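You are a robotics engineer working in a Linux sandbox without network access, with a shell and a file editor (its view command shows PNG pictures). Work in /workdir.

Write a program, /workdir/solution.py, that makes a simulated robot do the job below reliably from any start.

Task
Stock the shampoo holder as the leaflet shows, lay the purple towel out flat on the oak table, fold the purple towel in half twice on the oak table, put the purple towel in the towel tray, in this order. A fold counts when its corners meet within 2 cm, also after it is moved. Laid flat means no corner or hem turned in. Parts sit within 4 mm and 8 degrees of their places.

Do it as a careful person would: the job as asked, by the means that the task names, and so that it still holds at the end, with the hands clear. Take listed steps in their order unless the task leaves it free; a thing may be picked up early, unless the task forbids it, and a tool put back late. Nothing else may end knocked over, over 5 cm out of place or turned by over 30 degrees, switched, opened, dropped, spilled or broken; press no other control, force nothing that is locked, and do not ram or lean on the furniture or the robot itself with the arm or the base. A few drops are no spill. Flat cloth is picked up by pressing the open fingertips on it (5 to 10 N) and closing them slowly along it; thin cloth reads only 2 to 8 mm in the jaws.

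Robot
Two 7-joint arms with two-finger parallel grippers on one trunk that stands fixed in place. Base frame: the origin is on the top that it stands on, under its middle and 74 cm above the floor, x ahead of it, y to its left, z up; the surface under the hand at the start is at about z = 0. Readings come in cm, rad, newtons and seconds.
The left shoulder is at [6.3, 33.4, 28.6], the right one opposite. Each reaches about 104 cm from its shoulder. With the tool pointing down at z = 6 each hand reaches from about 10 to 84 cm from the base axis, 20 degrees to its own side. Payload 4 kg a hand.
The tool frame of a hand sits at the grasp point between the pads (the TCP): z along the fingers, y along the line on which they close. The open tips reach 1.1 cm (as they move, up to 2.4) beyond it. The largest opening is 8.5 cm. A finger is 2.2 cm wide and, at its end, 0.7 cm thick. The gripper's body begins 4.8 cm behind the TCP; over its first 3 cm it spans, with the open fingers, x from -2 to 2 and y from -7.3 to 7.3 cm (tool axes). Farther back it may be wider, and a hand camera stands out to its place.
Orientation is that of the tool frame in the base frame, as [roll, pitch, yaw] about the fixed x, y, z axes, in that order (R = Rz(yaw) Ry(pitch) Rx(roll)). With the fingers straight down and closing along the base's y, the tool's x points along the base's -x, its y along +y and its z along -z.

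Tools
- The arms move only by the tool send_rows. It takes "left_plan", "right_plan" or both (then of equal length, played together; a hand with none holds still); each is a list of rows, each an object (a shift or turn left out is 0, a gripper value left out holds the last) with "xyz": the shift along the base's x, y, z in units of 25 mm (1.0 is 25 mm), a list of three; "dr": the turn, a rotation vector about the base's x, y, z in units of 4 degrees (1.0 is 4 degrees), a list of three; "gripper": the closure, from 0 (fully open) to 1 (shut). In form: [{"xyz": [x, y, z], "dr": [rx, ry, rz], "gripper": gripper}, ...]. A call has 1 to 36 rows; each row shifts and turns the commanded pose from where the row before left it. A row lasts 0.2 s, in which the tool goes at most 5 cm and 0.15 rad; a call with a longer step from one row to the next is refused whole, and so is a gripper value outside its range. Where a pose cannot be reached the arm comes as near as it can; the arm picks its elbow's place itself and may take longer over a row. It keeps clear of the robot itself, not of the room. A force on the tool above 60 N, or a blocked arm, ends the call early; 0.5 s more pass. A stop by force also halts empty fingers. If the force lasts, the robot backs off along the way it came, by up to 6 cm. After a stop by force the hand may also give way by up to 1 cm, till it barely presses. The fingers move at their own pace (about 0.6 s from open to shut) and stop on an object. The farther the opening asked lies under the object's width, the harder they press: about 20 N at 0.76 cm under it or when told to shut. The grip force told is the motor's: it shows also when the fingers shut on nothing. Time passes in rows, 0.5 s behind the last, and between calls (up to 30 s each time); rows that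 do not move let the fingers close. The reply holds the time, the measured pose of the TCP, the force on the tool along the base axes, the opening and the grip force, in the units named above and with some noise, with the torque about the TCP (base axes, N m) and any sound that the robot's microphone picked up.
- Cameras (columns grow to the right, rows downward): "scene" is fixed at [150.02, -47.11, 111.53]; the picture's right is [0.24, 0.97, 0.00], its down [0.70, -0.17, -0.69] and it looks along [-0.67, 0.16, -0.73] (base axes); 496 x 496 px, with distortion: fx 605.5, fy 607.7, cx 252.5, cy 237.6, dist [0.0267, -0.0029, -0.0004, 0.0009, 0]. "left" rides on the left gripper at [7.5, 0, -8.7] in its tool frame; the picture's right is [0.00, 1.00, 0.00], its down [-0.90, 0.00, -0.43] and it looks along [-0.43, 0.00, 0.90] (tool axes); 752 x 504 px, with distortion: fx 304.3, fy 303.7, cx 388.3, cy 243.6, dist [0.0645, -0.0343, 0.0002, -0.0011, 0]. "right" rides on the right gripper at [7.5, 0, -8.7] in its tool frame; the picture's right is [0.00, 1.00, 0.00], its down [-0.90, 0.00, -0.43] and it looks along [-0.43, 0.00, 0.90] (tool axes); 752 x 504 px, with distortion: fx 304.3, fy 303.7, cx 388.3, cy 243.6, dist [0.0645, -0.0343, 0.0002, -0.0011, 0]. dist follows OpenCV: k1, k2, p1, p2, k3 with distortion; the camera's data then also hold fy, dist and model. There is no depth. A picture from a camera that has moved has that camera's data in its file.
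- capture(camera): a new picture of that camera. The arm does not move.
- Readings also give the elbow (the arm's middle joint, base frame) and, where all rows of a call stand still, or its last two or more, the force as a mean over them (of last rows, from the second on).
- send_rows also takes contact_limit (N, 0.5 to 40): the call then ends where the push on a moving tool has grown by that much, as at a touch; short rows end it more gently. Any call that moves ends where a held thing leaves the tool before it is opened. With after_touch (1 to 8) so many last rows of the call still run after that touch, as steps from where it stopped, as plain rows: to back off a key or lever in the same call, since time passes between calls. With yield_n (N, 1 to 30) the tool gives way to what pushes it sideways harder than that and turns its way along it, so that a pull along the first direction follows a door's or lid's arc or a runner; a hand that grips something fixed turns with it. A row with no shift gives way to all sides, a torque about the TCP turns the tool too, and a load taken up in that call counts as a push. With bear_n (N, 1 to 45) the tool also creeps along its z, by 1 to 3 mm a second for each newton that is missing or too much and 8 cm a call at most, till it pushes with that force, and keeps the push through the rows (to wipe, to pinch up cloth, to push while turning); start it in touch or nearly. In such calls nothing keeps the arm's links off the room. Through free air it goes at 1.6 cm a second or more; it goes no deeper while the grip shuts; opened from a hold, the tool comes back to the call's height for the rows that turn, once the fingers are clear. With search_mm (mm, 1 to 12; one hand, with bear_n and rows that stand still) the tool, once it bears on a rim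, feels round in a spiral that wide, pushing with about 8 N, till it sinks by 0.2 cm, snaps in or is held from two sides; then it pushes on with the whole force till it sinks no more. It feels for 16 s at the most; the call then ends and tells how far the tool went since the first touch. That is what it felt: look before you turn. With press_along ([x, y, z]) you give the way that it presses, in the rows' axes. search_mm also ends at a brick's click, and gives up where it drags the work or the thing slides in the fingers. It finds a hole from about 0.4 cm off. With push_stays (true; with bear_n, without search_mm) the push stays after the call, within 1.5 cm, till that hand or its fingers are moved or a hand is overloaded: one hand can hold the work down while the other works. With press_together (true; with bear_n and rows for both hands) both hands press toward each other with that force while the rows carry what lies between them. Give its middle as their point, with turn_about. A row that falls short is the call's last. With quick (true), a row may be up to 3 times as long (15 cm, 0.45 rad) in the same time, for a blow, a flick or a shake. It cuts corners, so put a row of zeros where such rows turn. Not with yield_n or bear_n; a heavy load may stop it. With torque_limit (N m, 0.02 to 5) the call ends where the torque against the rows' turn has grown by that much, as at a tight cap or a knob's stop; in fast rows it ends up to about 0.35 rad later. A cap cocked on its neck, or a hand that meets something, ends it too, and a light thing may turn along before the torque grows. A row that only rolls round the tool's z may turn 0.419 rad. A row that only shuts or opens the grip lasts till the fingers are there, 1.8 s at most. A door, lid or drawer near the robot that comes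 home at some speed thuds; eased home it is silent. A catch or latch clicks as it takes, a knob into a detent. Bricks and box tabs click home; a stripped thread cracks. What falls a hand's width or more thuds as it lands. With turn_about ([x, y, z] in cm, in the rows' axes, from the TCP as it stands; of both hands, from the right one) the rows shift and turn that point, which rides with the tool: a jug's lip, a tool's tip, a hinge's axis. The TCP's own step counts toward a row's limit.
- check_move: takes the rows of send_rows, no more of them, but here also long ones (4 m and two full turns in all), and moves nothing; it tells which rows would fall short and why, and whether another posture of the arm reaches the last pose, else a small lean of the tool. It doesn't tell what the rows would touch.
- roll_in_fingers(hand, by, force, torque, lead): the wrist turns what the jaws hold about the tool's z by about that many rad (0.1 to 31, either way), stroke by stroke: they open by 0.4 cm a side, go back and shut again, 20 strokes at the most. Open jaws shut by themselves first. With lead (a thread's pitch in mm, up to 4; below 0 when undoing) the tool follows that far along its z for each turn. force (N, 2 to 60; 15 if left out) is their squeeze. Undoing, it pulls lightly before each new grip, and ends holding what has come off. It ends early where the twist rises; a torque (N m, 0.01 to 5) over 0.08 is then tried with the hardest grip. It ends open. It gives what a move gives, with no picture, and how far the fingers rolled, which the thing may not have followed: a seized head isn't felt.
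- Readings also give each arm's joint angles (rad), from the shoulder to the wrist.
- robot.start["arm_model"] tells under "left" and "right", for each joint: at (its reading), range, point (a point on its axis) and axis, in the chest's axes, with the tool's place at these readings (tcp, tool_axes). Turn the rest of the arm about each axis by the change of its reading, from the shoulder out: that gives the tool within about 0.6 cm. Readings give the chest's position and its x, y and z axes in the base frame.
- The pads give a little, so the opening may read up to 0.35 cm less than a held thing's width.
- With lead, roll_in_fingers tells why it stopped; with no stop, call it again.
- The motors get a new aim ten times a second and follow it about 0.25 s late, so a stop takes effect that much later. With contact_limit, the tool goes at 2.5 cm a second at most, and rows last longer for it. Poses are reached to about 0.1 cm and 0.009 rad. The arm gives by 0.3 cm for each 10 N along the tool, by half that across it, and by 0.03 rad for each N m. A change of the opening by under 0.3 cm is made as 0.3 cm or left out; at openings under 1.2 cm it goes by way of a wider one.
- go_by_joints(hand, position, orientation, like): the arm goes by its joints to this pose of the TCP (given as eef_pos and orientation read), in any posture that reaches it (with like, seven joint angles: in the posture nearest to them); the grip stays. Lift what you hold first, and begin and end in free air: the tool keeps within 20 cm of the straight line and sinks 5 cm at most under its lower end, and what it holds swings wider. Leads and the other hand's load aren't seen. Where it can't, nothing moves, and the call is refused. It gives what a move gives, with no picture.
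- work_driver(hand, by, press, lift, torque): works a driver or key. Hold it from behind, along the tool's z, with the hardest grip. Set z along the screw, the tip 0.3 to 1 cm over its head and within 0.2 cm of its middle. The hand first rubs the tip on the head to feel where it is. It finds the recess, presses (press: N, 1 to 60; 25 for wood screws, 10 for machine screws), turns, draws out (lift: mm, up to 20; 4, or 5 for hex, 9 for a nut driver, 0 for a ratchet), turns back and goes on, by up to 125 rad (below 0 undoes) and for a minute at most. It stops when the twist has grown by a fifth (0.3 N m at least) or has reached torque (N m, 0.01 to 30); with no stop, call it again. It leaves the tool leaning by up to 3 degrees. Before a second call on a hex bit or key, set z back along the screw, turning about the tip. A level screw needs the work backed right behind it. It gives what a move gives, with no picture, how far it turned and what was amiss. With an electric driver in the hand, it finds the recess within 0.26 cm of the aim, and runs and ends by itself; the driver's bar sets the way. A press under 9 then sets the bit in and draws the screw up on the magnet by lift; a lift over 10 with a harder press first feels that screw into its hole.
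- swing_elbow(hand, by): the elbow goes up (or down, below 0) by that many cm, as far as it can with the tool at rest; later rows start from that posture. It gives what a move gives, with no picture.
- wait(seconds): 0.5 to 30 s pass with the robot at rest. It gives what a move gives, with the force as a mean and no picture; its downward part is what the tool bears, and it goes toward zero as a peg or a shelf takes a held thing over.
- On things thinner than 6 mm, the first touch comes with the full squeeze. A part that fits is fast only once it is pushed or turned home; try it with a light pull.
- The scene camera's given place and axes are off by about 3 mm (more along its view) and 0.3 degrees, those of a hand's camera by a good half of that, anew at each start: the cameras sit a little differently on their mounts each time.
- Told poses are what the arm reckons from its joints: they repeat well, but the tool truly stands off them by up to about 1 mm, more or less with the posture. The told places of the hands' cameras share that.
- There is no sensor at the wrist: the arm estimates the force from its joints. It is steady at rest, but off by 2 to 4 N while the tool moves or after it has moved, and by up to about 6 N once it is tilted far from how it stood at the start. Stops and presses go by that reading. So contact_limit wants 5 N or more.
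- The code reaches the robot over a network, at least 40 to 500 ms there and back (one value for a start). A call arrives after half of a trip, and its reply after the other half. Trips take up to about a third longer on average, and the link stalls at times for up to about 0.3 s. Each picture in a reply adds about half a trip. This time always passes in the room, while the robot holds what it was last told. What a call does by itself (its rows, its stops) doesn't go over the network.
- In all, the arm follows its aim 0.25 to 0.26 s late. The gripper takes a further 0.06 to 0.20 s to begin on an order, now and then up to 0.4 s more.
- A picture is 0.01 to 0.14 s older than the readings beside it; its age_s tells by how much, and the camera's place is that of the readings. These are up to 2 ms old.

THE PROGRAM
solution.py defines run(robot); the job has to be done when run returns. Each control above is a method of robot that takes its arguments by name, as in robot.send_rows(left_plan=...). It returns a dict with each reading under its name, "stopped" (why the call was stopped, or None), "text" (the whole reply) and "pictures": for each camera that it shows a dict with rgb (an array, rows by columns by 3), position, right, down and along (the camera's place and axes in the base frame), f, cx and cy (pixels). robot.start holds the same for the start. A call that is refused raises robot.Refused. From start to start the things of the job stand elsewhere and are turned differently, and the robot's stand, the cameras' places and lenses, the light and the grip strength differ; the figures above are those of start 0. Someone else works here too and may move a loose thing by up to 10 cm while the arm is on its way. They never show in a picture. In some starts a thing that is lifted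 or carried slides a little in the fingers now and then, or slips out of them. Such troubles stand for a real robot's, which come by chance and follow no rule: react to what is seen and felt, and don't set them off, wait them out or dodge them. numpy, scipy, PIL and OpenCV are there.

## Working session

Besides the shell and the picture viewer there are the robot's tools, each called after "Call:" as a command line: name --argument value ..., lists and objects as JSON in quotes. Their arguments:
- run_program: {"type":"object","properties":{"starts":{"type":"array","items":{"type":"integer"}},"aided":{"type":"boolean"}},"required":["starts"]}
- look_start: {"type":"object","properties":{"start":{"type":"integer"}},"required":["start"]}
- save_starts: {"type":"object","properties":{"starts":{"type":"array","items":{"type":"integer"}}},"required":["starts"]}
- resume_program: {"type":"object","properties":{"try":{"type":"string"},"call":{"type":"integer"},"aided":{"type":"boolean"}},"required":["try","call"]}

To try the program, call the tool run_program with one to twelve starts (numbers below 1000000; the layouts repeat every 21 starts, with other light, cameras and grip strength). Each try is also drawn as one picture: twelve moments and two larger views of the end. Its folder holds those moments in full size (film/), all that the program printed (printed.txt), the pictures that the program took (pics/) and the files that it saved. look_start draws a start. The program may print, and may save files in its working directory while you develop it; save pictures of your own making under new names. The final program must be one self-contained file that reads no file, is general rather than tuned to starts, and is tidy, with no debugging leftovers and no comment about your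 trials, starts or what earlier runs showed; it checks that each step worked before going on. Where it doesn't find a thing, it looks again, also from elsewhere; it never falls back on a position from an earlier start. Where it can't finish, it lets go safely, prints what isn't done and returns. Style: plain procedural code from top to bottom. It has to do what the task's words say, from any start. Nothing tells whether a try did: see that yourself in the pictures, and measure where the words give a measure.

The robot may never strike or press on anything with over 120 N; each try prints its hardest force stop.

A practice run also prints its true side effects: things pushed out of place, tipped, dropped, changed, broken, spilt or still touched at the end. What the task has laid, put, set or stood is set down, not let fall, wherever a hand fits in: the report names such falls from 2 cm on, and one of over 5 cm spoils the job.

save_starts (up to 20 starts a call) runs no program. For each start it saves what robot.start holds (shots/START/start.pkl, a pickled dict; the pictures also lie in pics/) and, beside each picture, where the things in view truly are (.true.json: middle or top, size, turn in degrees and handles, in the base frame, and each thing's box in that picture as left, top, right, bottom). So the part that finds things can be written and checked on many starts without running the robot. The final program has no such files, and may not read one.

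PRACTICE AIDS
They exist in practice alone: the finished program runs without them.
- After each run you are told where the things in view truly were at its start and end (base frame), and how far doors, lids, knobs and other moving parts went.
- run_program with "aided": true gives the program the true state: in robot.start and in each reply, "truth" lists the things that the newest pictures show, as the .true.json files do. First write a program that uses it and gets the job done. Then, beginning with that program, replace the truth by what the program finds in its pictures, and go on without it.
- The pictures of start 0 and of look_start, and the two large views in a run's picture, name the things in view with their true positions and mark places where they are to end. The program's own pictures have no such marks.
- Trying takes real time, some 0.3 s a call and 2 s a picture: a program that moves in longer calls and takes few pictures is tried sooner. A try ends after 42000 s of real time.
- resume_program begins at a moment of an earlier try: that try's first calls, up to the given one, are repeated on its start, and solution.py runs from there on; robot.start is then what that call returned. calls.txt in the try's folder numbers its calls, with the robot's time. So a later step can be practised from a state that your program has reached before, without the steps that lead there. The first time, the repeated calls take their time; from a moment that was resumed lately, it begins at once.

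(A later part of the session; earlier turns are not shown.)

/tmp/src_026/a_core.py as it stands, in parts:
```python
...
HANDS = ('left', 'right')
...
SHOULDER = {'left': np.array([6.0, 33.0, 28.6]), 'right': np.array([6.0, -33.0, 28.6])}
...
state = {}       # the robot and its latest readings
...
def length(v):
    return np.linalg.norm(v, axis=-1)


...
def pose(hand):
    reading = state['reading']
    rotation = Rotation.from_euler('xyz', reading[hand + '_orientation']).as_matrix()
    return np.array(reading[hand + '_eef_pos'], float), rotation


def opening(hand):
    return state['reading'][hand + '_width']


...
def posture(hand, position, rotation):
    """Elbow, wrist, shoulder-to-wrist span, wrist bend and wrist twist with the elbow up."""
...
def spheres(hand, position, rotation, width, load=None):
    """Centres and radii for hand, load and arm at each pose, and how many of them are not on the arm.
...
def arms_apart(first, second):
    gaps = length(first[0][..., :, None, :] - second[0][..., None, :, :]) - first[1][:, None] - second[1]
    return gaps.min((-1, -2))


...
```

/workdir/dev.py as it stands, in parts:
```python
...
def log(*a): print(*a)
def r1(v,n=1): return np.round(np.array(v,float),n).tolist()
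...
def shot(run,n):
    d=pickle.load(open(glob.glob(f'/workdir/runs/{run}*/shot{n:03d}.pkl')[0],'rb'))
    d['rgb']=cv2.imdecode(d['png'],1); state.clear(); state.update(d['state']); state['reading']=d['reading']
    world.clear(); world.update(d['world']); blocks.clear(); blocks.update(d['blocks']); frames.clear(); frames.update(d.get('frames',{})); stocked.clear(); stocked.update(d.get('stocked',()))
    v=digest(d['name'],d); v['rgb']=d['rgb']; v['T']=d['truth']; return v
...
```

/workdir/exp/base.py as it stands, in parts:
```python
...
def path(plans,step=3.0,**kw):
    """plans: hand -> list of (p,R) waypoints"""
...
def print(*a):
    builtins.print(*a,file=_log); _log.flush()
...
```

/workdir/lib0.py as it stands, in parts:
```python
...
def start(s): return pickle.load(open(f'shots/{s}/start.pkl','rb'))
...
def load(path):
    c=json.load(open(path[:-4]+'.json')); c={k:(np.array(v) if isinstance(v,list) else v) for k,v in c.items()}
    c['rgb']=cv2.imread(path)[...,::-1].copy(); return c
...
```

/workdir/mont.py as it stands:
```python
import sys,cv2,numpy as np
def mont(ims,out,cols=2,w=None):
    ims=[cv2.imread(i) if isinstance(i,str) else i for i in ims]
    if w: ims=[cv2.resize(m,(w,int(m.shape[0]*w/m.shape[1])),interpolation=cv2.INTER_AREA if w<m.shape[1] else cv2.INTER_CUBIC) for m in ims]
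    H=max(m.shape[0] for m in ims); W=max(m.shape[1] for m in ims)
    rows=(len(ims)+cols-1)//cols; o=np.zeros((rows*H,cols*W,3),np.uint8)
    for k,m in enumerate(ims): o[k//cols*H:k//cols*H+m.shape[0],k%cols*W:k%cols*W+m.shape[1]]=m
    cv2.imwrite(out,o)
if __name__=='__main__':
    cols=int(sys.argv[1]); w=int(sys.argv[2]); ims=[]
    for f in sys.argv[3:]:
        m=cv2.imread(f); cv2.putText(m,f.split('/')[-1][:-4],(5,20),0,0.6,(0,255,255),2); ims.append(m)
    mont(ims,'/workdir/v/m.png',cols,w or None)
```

```bash
cd /workdir && cat > /tmp/a.py <<'E'
import sys; sys.path.insert(0,'/workdir')
from dev import *
import re
def segd(a,b,c,d):
    s=np.linspace(0,1,40)[:,None]; P=a+s*(b-a); Q=c+s*(d-c); return length(P[:,None]-Q).min()
for run in ('027_start115','027_start124','027_start122','026_start79','026_start87'):
    L=open(glob.glob(f'runs/{run}*/log.txt')[0]).read().split('\n'); k=0
    for i,l in enumerate(L):
        m=re.search(r'shot (\d+) ',l)
        if m: last=int(m[1]); li=i
        if 'would meet' in l and i-li<4 and k<2:
            k+=1
            v=shot(run,last); R=state['reading']; seg={}
            for h in HANDS:
                p,r=pose(h); e,w,*_=posture(h,p,r); E=np.array(R[h+'_elbow']); seg[h]=[SHOULDER[h],E,w,p]
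                print(run,last,h,'tcp',r1(p),'wrist',r1(w),'elbow',r1(E),'model',r1(e),'q',r1(R[h+'_joint angles'],2))
            print('   ',l[:120]); print('   segs',[[r1(segd(*seg['left'][a:a+2],*seg['right'][b:b+2])) for b in range(3)] for a in range(3)],'model gap',r1(arms_apart(*[spheres(h,*pose(h),opening(h)) for h in HANDS])))
E
python3 /tmp/a.py; python3 - <<'E'
import pickle
s=pickle.load(open('/workdir/shots/0/start.pkl','rb'))
for h in ('left',): print(s['arm_model'][h])
E
```

```text
027_start115 62 left tcp [27.4, 32.1, 33.0] wrist [22.4, 33.4, 63.6] elbow [-8.5, 30.4, 68.0] model [-8.7, 32.6, 68.0] q [-0.21, -0.36, -0.11, 2.06, -0.1, 1.28, 0.38]
027_start115 62 right tcp [32.4, 22.9, 9.4] wrist [31.5, 23.6, 40.3] elbow [24.1, -4.1, 53.3] model [19.8, -2.3, 53.8] q [1.03, 0.95, -0.26, 1.08, 0.27, 1.15, -0.24]
    [748]    > 346 right hand out of reach, approached as far as the arm can: row 1 (row 1: the arm would meet the other arm
   segs [[44.1, 29.4, 27.6], [38.9, 26.7, 26.8], [37.0, 10.2, 9.7]] model gap -1.1
027_start115 62 left tcp [27.4, 32.1, 33.0] wrist [22.4, 33.4, 63.6] elbow [-8.5, 30.4, 68.0] model [-8.7, 32.6, 68.0] q [-0.21, -0.36, -0.11, 2.06, -0.1, 1.28, 0.38]
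027_start115 62 right tcp [32.4, 22.9, 9.4] wrist [31.5, 23.6, 40.3] elbow [24.1, -4.1, 53.3] model [19.8, -2.3, 53.8] q [1.03, 0.95, -0.26, 1.08, 0.27, 1.15, -0.24]
    [749]    > 347 right hand out of reach, approached as far as the arm can: row 1 (row 1: the arm would meet the other arm
   segs [[44.1, 29.4, 27.6], [38.9, 26.7, 26.8], [37.0, 10.2, 9.7]] model gap -1.1
{'at': [0.68749, 0.85573, -0.02793, 0.48922, 0.02199, 1.79472, 2.44206], 'range': [[-3.05433, 3.05433], [-2.19911, 2.19911], [-3.05433, 3.05433], [0.03491, 2.53073], [-3.05433, 3.05433], [-2.04204, 2.04204], [-3.05433, 3.05433]], 'point': [[6.0, 33.0, -12.83], [6.34, 33.42, 0.0], [19.02, 23.83, 13.8], [30.89, 13.26, 27.6], [46.0, -0.33, 32.28], [53.87, -7.0, 34.66], [53.89, -7.03, 17.91]], 'axis': [[0.0, 0.0, -1.0], [0.6346, 0.7728, 0.0], [0.5836, -0.4792, 0.6556], [0.6485, 0.7609, -0.0211], [0.7448, -0.6286, 0.2239], [0.6449, 0.7643, 0.0003], [0.0017, -0.001, -1.0]], 'slides': [False, False, False, False, False, False, False], 'tcp': [53.92, -7.04, 3.71], 'tool_axes': [[-1.0, 0.0013, -0.0017], [0.0013, 1.0, -0.001], [0.0017, -0.001, -1.0]]}
```

View /workdir/runs/027_start124/film.png

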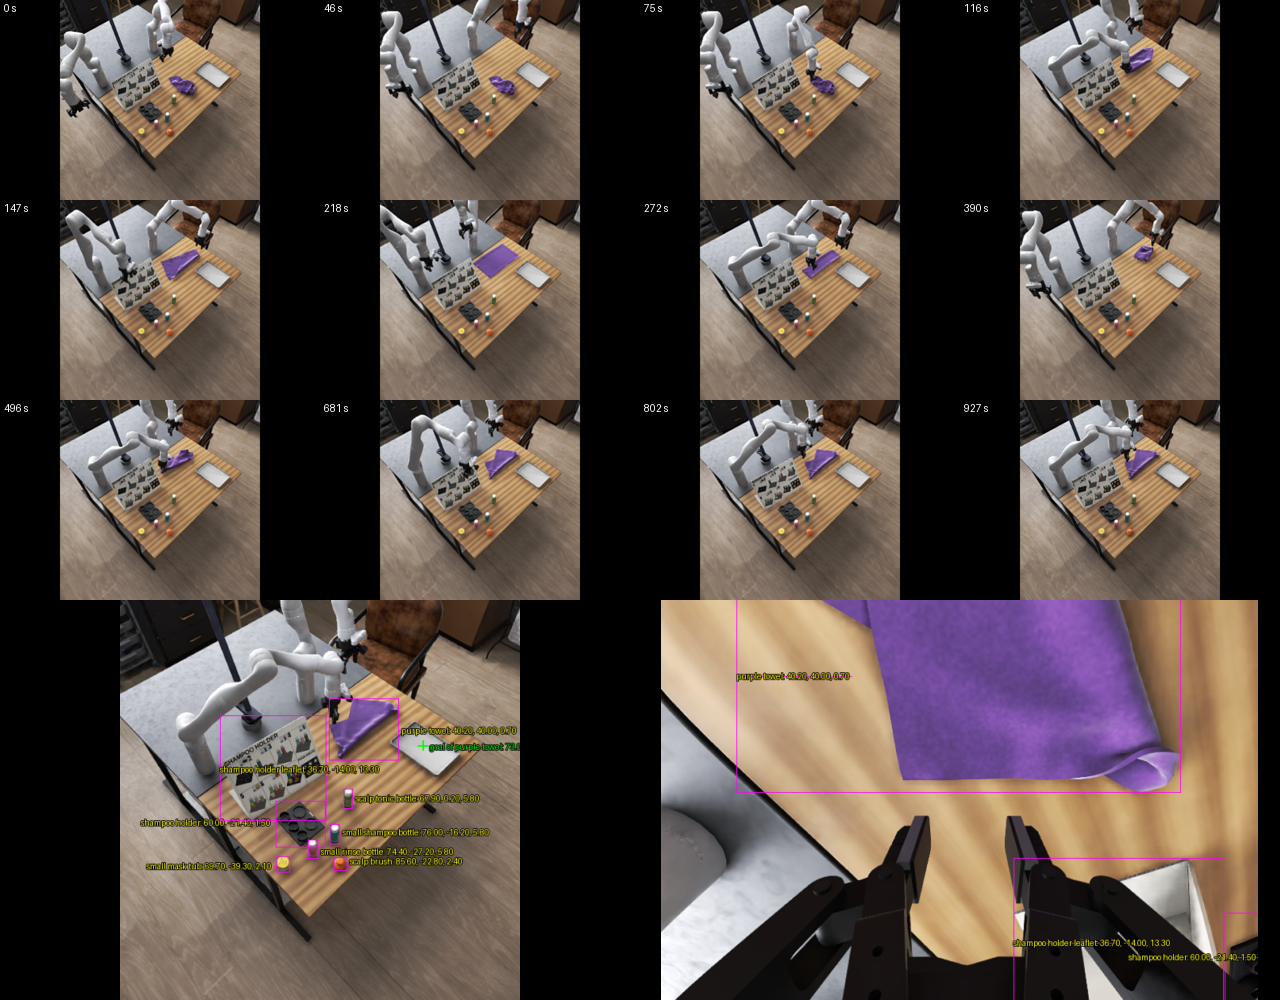

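```bash
cd /workdir && cat > /tmp/a.py <<'E'
import sys; sys.path.insert(0,'/workdir')
import pickle,glob,numpy as np
r=lambda v,n=1:np.round(np.array(v,float),n).tolist()
for d in sorted(glob.glob('runs/02[67]*')):
    prev=None; out=[]; q3=0
    for f in sorted(glob.glob(d+'/shot*.pkl')):
        s=pickle.load(open(f,'rb')); R=s['reading']; t=s['truth'].get('shampoo holder leaflet')
        if t and t.get('centre'):
            c=np.array(t['centre'])
            if prev is not None and np.abs(c-prev).max()>0.25: out.append(f"leaflet moved {r(c-prev)} by t={R['clock']:.0f}")
            prev=c
        for h in ('left','right'):
            q=R[h+'_joint angles']
            if abs(q[2])>1.5 or abs(q[0])>2 or abs(q[4])>1.5: out.append(f"t={R['clock']:.0f} {h} q {r(q)} tcp {r(R[h+'_eef_pos'],0)}")
    if out: print(d,len(out)); print('\n'.join('   '+o for o in out[:3]+[o for o in out[3:] if 'leaf' in o]))
E
python3 /tmp/a.py; grep -v shot runs/027_start113/log.txt | grep -B5 -A5 "joint 1" | cut -c1-170 | head -14
```

```text
runs/026_start77 26
   t=356 left q [-2.1, -0.5, -2.8, 2.0, -0.1, 0.8, -2.3] tcp [30.0, 11.0, 10.0]
   t=367 left q [-2.0, -0.7, -2.6, 2.1, -0.4, 0.7, -2.1] tcp [29.0, 11.0, 3.0]
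   t=397 left q [-2.7, -0.1, -1.8, 1.6, -0.1, 1.3, 0.2] tcp [35.0, 57.0, 38.0]
runs/026_start79 20
   t=425 right q [-2.2, -0.1, -2.5, 1.7, -0.2, 1.4, 1.9] tcp [35.0, -13.0, 33.0]
   t=433 right q [-2.2, -0.1, -2.5, 1.7, -0.2, 1.4, 1.9] tcp [35.0, -13.0, 33.0]
   t=447 right q [-2.6, -0.4, -2.8, 2.3, 0.0, 0.8, 0.5] tcp [24.0, -31.0, 10.0]
runs/026_start84 42
   t=391 left q [-1.5, -0.8, -2.7, 1.4, -0.4, 1.0, -1.0] tcp [17.0, -19.0, 9.0]
   t=425 left q [-2.8, -0.1, -1.9, 1.6, -0.1, 1.3, 0.2] tcp [35.0, 57.0, 38.0]
   t=432 left q [-1.7, -0.5, -2.7, 2.1, -0.4, 0.6, -0.7] tcp [22.0, 0.0, 9.0]
runs/026_start87 25
   t=394 right q [-2.3, -0.2, -2.5, 1.6, -0.3, 1.4, 2.0] tcp [37.0, -14.0, 33.0]
   t=402 right q [-2.3, -0.2, -2.5, 1.6, -0.3, 1.4, 2.0] tcp [37.0, -14.0, 33.0]
   t=415 right q [-2.0, -0.5, -2.7, 2.2, -0.4, 0.8, -0.2] tcp [22.0, -10.0, 9.0]
runs/027_start107 65
   t=101 left q [2.3, 0.4, 3.0, 2.1, -0.2, 1.3, 0.8] tcp [25.0, 41.0, 33.0]
   t=114 left q [2.3, 0.4, 3.0, 2.1, -0.2, 1.3, 0.8] tcp [25.0, 41.0, 33.0]
   t=125 left q [2.2, -0.6, 2.8, 2.0, 0.0, 0.8, -1.0] tcp [38.0, 51.0, 9.0]
runs/027_start113 19
   t=678 left q [1.9, -0.5, 2.8, 2.1, 0.1, 0.8, 2.3] tcp [29.0, 56.0, 10.0]
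   t=716 left q [2.5, 0.4, 3.0, 2.0, -0.1, 1.5, 0.6] tcp [23.0, 36.0, 34.0]
   t=718 left q [2.6, 0.2, 2.8, 2.0, -0.2, 1.3, 0.7] tcp [33.0, 32.0, 33.0]
runs/027_start115 3
   t=801 right q [-2.6, -0.1, -1.7, 1.6, -0.2, 1.3, 0.2] tcp [35.0, -58.0, 38.0]
   t=816 right q [-2.6, -0.2, -1.7, 1.6, -0.2, 1.3, 0.3] tcp [35.0, -58.0, 38.0]
   t=835 right q [-2.7, -0.1, -1.8, 1.6, -0.2, 1.3, 0.2] tcp [35.0, -57.0, 38.0]
runs/027_start117 42
   leaflet moved [0.1, 0.6, 0.0] by t=574
   t=583 right q [-2.1, -0.9, -2.7, 1.3, -0.5, 1.1, 0.8] tcp [42.0, 13.0, 9.0]
   t=593 right q [-2.0, -1.0, -2.7, 1.3, -0.5, 1.0, 0.8] tcp [39.0, 13.0, 3.0]
runs/027_start122 62
   t=61 right q [-1.4, -0.2, -2.1, 1.7, 0.0, 1.3, -1.2] tcp [32.0, -10.0, 33.0]
   t=66 right q [-2.6, -0.4, -2.8, 2.2, -0.2, 0.7, 0.3] tcp [29.0, -22.0, 10.0]
   t=96 right q [-2.2, -0.5, -2.4, 1.1, -0.3, 1.6, -2.5] tcp [46.0, -3.0, 34.0]
runs/027_start124 1
   leaflet moved [-0.3, 1.0, 0.0] by t=752
[887] way [0.0, -1.0] 1.0
[887] plan -8.8 [('left', [-0.0, -0.6])]
[892] pinch left [36.9, 57.8] [0.0, -1.0] tilt -0.0 shift -0.4 1.0
[898]    shut True -0.4 0.48 [1.5, 0.0, 2.5]
[900]    left behind 0.0 1.0 0.39 T [[41.8, 48.2, 11.6], [43.0, 46.6, 14.1], [43.7, 14.8, 1.9], [43.6, 15.0, 0.3]] open 0.4 top 14.1 gaps 01:2.0 32:0.2 03:33.2 12:31.8 02
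[907]    > 430 left hand out of reach, approached as far as the arm can: row 20 (row 20: joint 1 at its end (1 is at the shoulder); short by 0.9 cm and 0.052 rad)
[907] TROUBLE the towel slipped
[907]    laid [0.27] T [[42.4, 19.5, 4.0], [41.4, 16.2, 3.8], [43.8, 14.8, 1.8], [43.6, 15.0, 0.3]] open 0.27 top 7.2 gaps 01:3.4 32:0.3 03:4.7 12:2.8 02:4.9 13:2.5
[910]    > 432 left hand out of reach, approached as far as the arm can: row 7 (row 7: joint 1 at its end (1 is at the shoulder); short by 3.1 cm and 0.017 rad)
[910]    > 433 left hand out of reach, approached as far as the arm can: row 1
[910]    elbow [-22.6, -17.2, 20.8] [-22.1, -17.1, 19.7] 1.0
[915]    elbow [-27.5, -11.9, 10.4] [-5.1, -5.3, 0.6] 2.7
[915] towel [37.47, 26.2, 1.57] [23.7, 13.35] area 0.264 1 T [[41.9, 19.0, 2.6], [41.6, 15.5, 1.4], [43.8, 14.8, 1.8], [43.6, 15.0, 0.3]] open 0.27 top 5.4 gaps 01:3.5 32
[915] sizes [[22.39, 23.44], [13.05, 13.33]] 0.942 tray -22.83
```

```bash
cd /workdir && python3 tw.py 027_start106:0,1,2,3,4,5,7,8,12,13,14,15 027_start107:1,2,3,5,7,8,9,10 && for s in 106 107; do grep -E "\] (pinch|towel|TROUBLE)|shut|taut" runs/027_start$s/log.txt | sed -E 's/ T \[.*//; s/ tilt.*//; s/\] towel.*area ([0-9.]+).*/]\n&/' | awk '/towel \[/{printf "\n%s ",$1; next} /pinch/{printf "%s%s%s ",substr($3,1,1),$4,$5} /shut/{printf "(%s) ",$5} /taut/{printf "taut %s ",$4} /TROUBLE/{printf "! "}' | head -17; done
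```

```text
] l[46.9,12.7] (0.3) 
] r[42.6,18.4] (0.46) l[32.8,57.6] (0.46) taut 41.5 
] r[21.7,11.5] (0.34) l[38.7,41.3] (0.46) taut 39.4 
] r[20.9,15.8] (0.42) l[39.3,54.3] (0.61) taut 41.5 
] l[32.3,22.3] (0.34) 
] ! 
] l[29.1,59.4] (0.68) 
] r[22.8,16.1] (0.46) l[25.9,57.1] (0.8) taut 41.4 
] ! 
] ! 
] l[39.6,24.7] (0.42) 
] r[31.6,12.3] (0.46) l[45.3,47.8] (0.72) taut 41.3 
] r[37.2,29.7] (0.46) l[21.5,65.2] (0.42) taut 40.3 
] r[16.7,16.2] (0.3) l[17.3,55.1] (0.72) taut 40.1 
] r[18.2,17.0] (0.49) l[14.6,55.7] (0.3) taut 41.1 
] r[18.0,16.8] (0.46) l[16.2,57.0] (0.46) 

] l[43.9,20.9] (0.4) 
] r[28.2,18.2] (0.68) l[39.7,50.8] (0.43) taut 37.0 
] r[44.6,26.2] (1.08) l[42.6,61.0] (0.32) taut 36.8 
] ! 
] r[17.2,21.7] (0.47) l[16.1,56.5] (0.43) taut 36.9 
] ! 
] r[39.6,22.8] (0.68) l[43.1,60.7] (0.43) taut 38.8 
] l[39.7,57.5] (0.4) 
] r[36.1,20.3] (0.68) l[18.7,52.1] (0.61) taut 40.4 
] r[43.0,25.6] (0.4) l[33.5,64.4] (0.4) taut 41.2 
] ! 
] r[42.0,21.0] (0.43) l[42.5,61.2] (0.43) taut 41.2 
] ! 
] r[17.1,20.8] (0.32) l[16.9,60.4] (0.32) 
] l[37.0,62.6] (1.01) 
] l[36.8,40.8] (1.44) 
```

View /workdir/v/m.png

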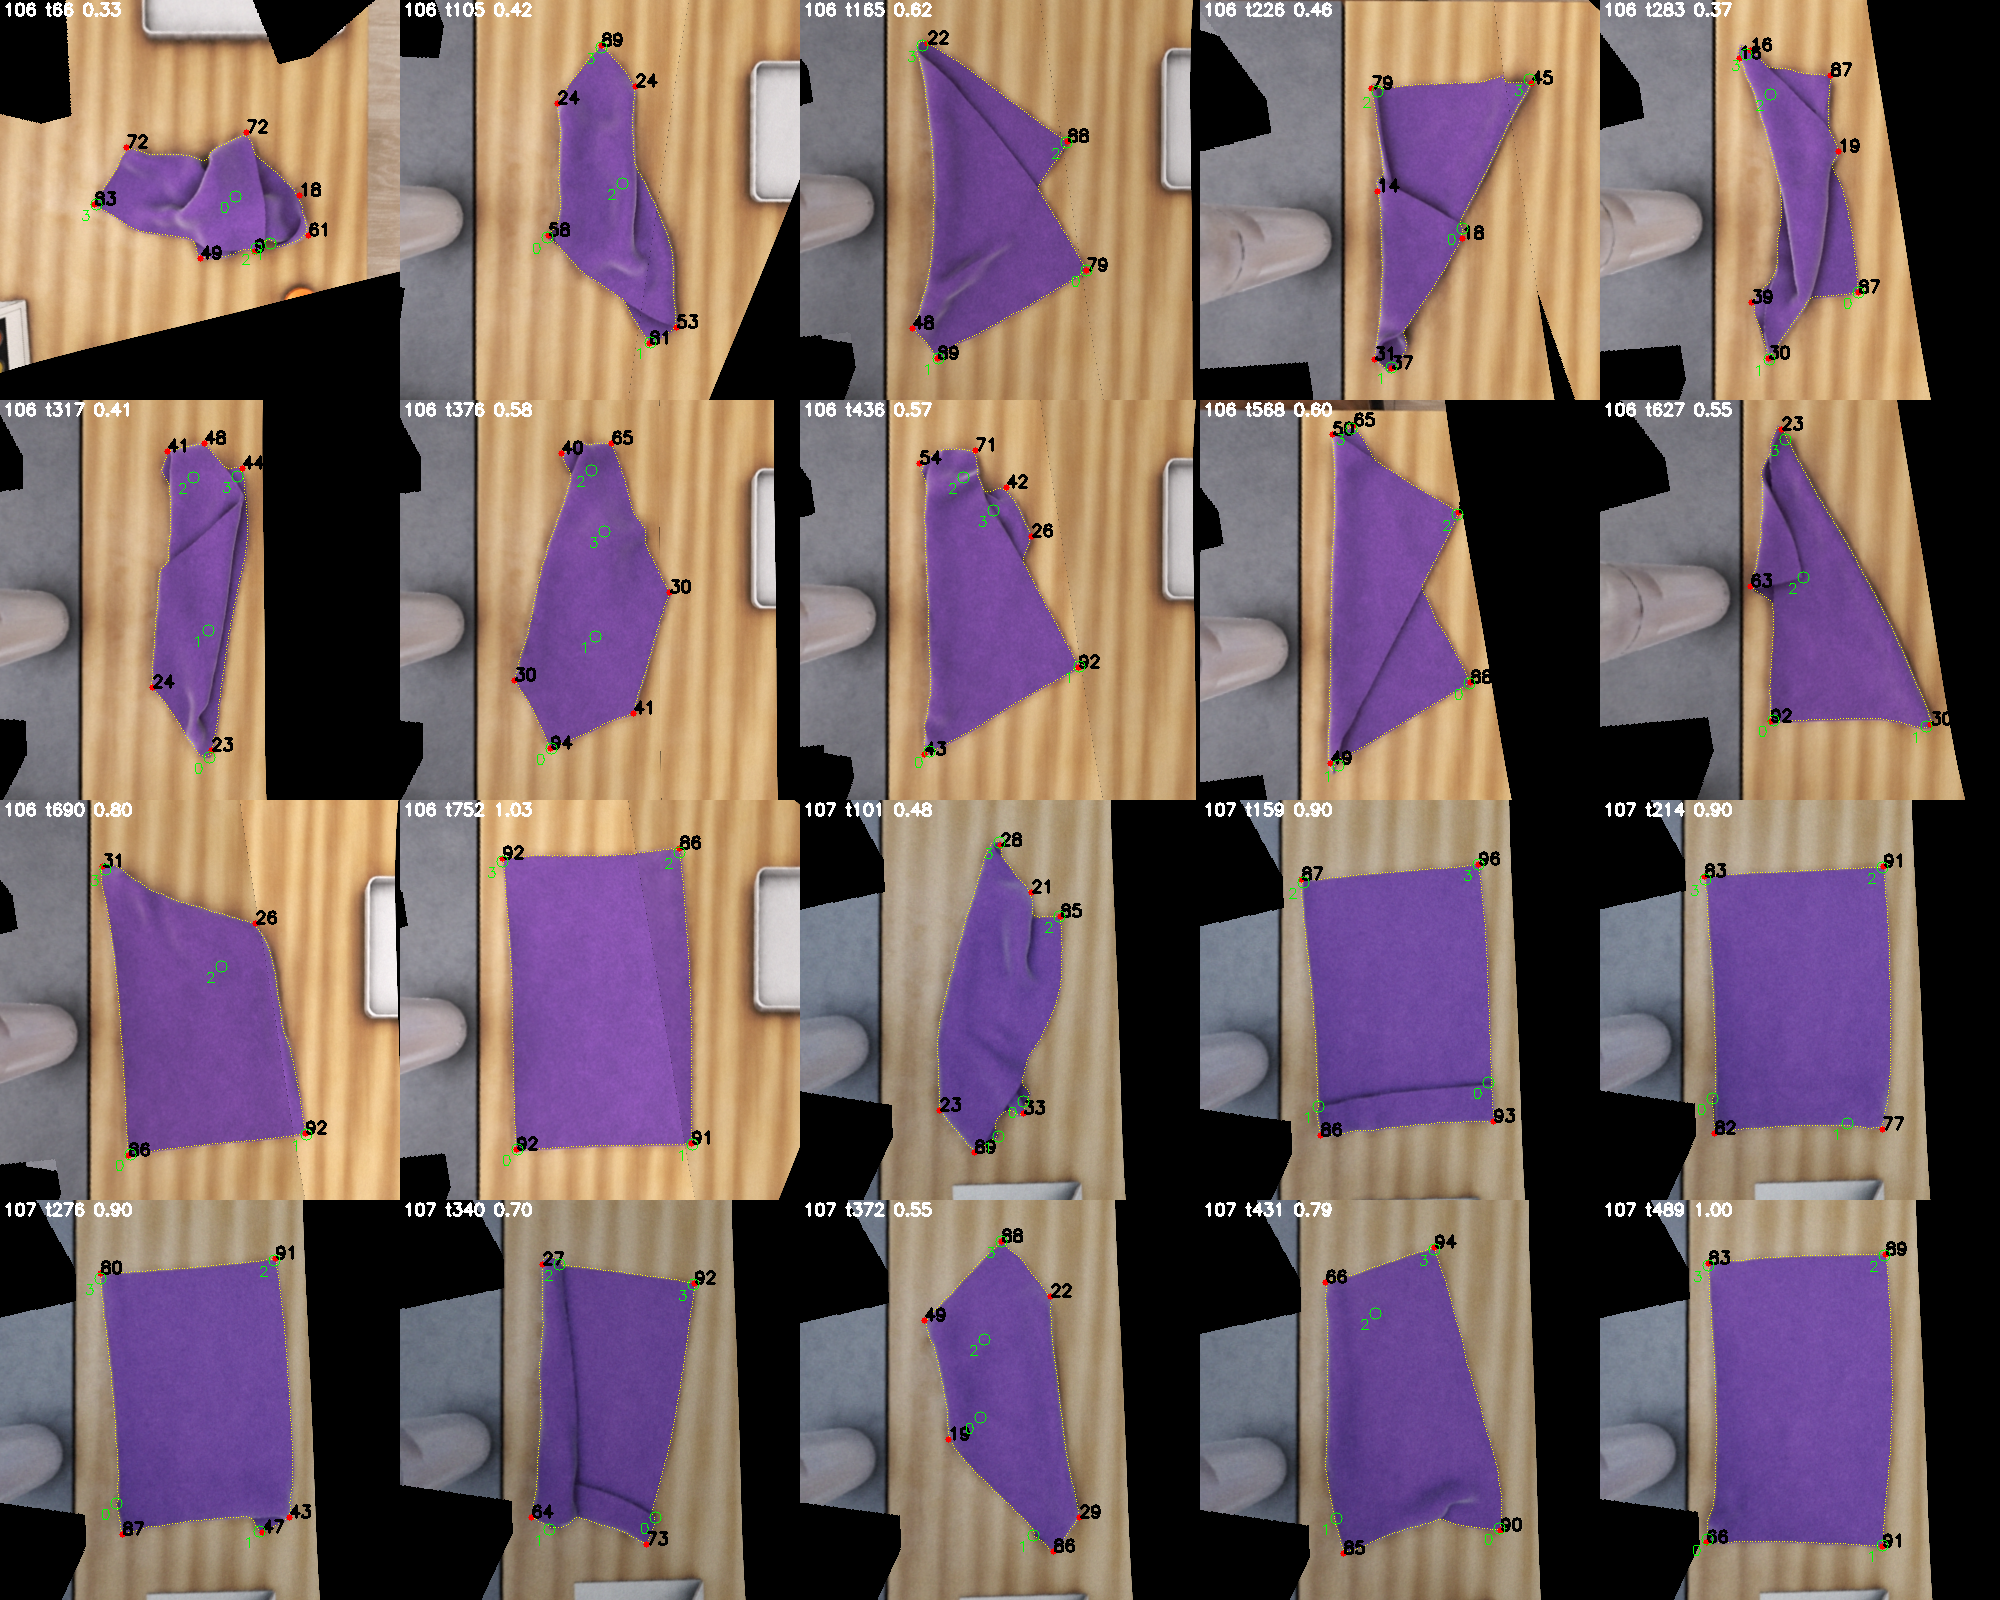

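```bash
cd /workdir && cat > la.py <<'E'
import re,glob,sys,numpy as np,collections
res=collections.defaultdict(list)
for d in sorted(sum((glob.glob(f'runs/{a}*') for a in sys.argv[1:]),[])):
    C=None; pin=[]; rd=[]; kind=None
    for l in open(d+'/log.txt'):
        m=re.search(r'pinch (\w+) (\[.*?\]) (\[.*?\])',l)
        if m: pin.append((np.array(eval(m[2])),np.array(eval(m[3]))))
        m=re.search(r'shut (\w+) (\S+) (\S+)',l)
        if m: rd.append(float(m[3]))
        if ' hang ' in l: kind='L'
        if '] drag' in l: kind='d'
        if 'TROUBLE' in l: kind=None
        m=re.match(r'\[(\d+)\] towel .* area ([\d.]+) .* T (\[\[.*\]\])',l)
        if m:
            a=float(m[2])
            if kind and C is not None and pin:
                near=[(np.linalg.norm(C[:,:2]-p,axis=1)) for p,_ in pin]; ids=[int(n.argmin()) if n.min()<3.5 else None for n in near]
                if kind=='d': key='drag '+('corner' if ids[0] is not None else 'other')
                elif None in ids: key='lay %d corners'%(2-ids.count(None))
                elif ids[0]+ids[1]==3:
                    gap=np.linalg.norm(C[ids[0]]-C[ids[1]]); wrong=0
                    for (p,n),i in zip(pin,ids):
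                        v=(C[i^1]-C[i])[:2]; wrong+=abs(v@n)<5 and np.linalg.norm(v)>22
                    key='lay long '+('straight' if gap>41 else f'bent wrong{wrong}')
                elif abs(ids[0]-ids[1])==2: key='lay diagonal'
                else: key='lay short'
                res[key].append(f"{a0*100:.0f}>{a*100:.0f}"+'*'*sum(r>0.6 for r in rd))
            C,a0=np.array(eval(m[3])),a; pin=[]; rd=[]; kind=None
for k in sorted(res): print(k,len(res[k]),' '.join(res[k]))
E
python3 la.py 026 027
```

```text
drag corner 59 30>55 31>49 31>52 56>40 29>45 46>56 56>67 67>65 31>41 30>42 31>41 31>52 27>53 31>60 30>52 79>48 52>47 47>47 62>61 30>53 32>56 33>42 37>41 57>65 31>48 70>55 33>56 54>44 30>56 31>52 35>48 32>54 29>48 36>53 53>54 34>39 39>48 48>45 30>57 54>52 29>46* 31>57 41>56 56>64 30>50 27>39* 39>55 40>55 31>60 30>52 30>42 54>46 69>60 33>51 28>48 33>38 31>54 30>57* 32>47
drag other 40 26>39 39>56 65>50 40>58* 29>32* 32>38* 28>33* 35>44* 28>31* 28>34* 34>35 28>29* 26>45 31>36* 28>24* 24>34* 95>45* 45>41 27>29* 28>26* 26>43* 28>30* 30>29* 29>36* 36>35 35>40* 40>30 30>41 26>27* 27>40 28>30* 28>30* 27>28* 27>24* 24>27* 27>33 38>46 26>30* 30>31* 31>32*
lay 0 corners 6 52>63 53>50 48>52 43>35 45>50** 40>40*
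lay 1 corners 41 55>67 62>91 91>91* 50>61 41>56* 42>82 56>86* 52>81* 60>98 52>60 45>79 47>62 61>87 53>83 90>98 56>64 42>62 58>57* 65>60* 90>90* 55>79** 56>85 95>100 48>66 48>69 50>71** 54>60* 57>86 43>77* 50>53* 55>57* 60>72 52>74 42>53 46>69 60>83* 51>80* 48>87 46>86 54>62 57>70**
lay diagonal 8 75>51 41>56 46>37* 56>56 42>54 53>53 41>54 47>61
lay long bent wrong0 22 49>101 91>102 45>75 51>46 56>99 86>100 81>102 83>90* 48>90* 90>90 90>70* 44>43 52>95 54>101 86>90* 90>91* 91>95* 52>87 57>101 53>99 55>85 86>103
lay long bent wrong1 4 60>45 64>95 62>46 66>79*
lay long straight 36 67>102 99>102 82>101* 101>101 50>102 99>100 98>101 95>102 60>55 55>80* 80>103 79>100 100>103 56>42 85>101 79>102 69>101 71>92 92>98 60>100 68>96* 96>100 87>99 77>102 99>100 57>100 85>100 100>101 72>103 74>99 83>101 80>100 100>102 87>96 96>101 70>102
```

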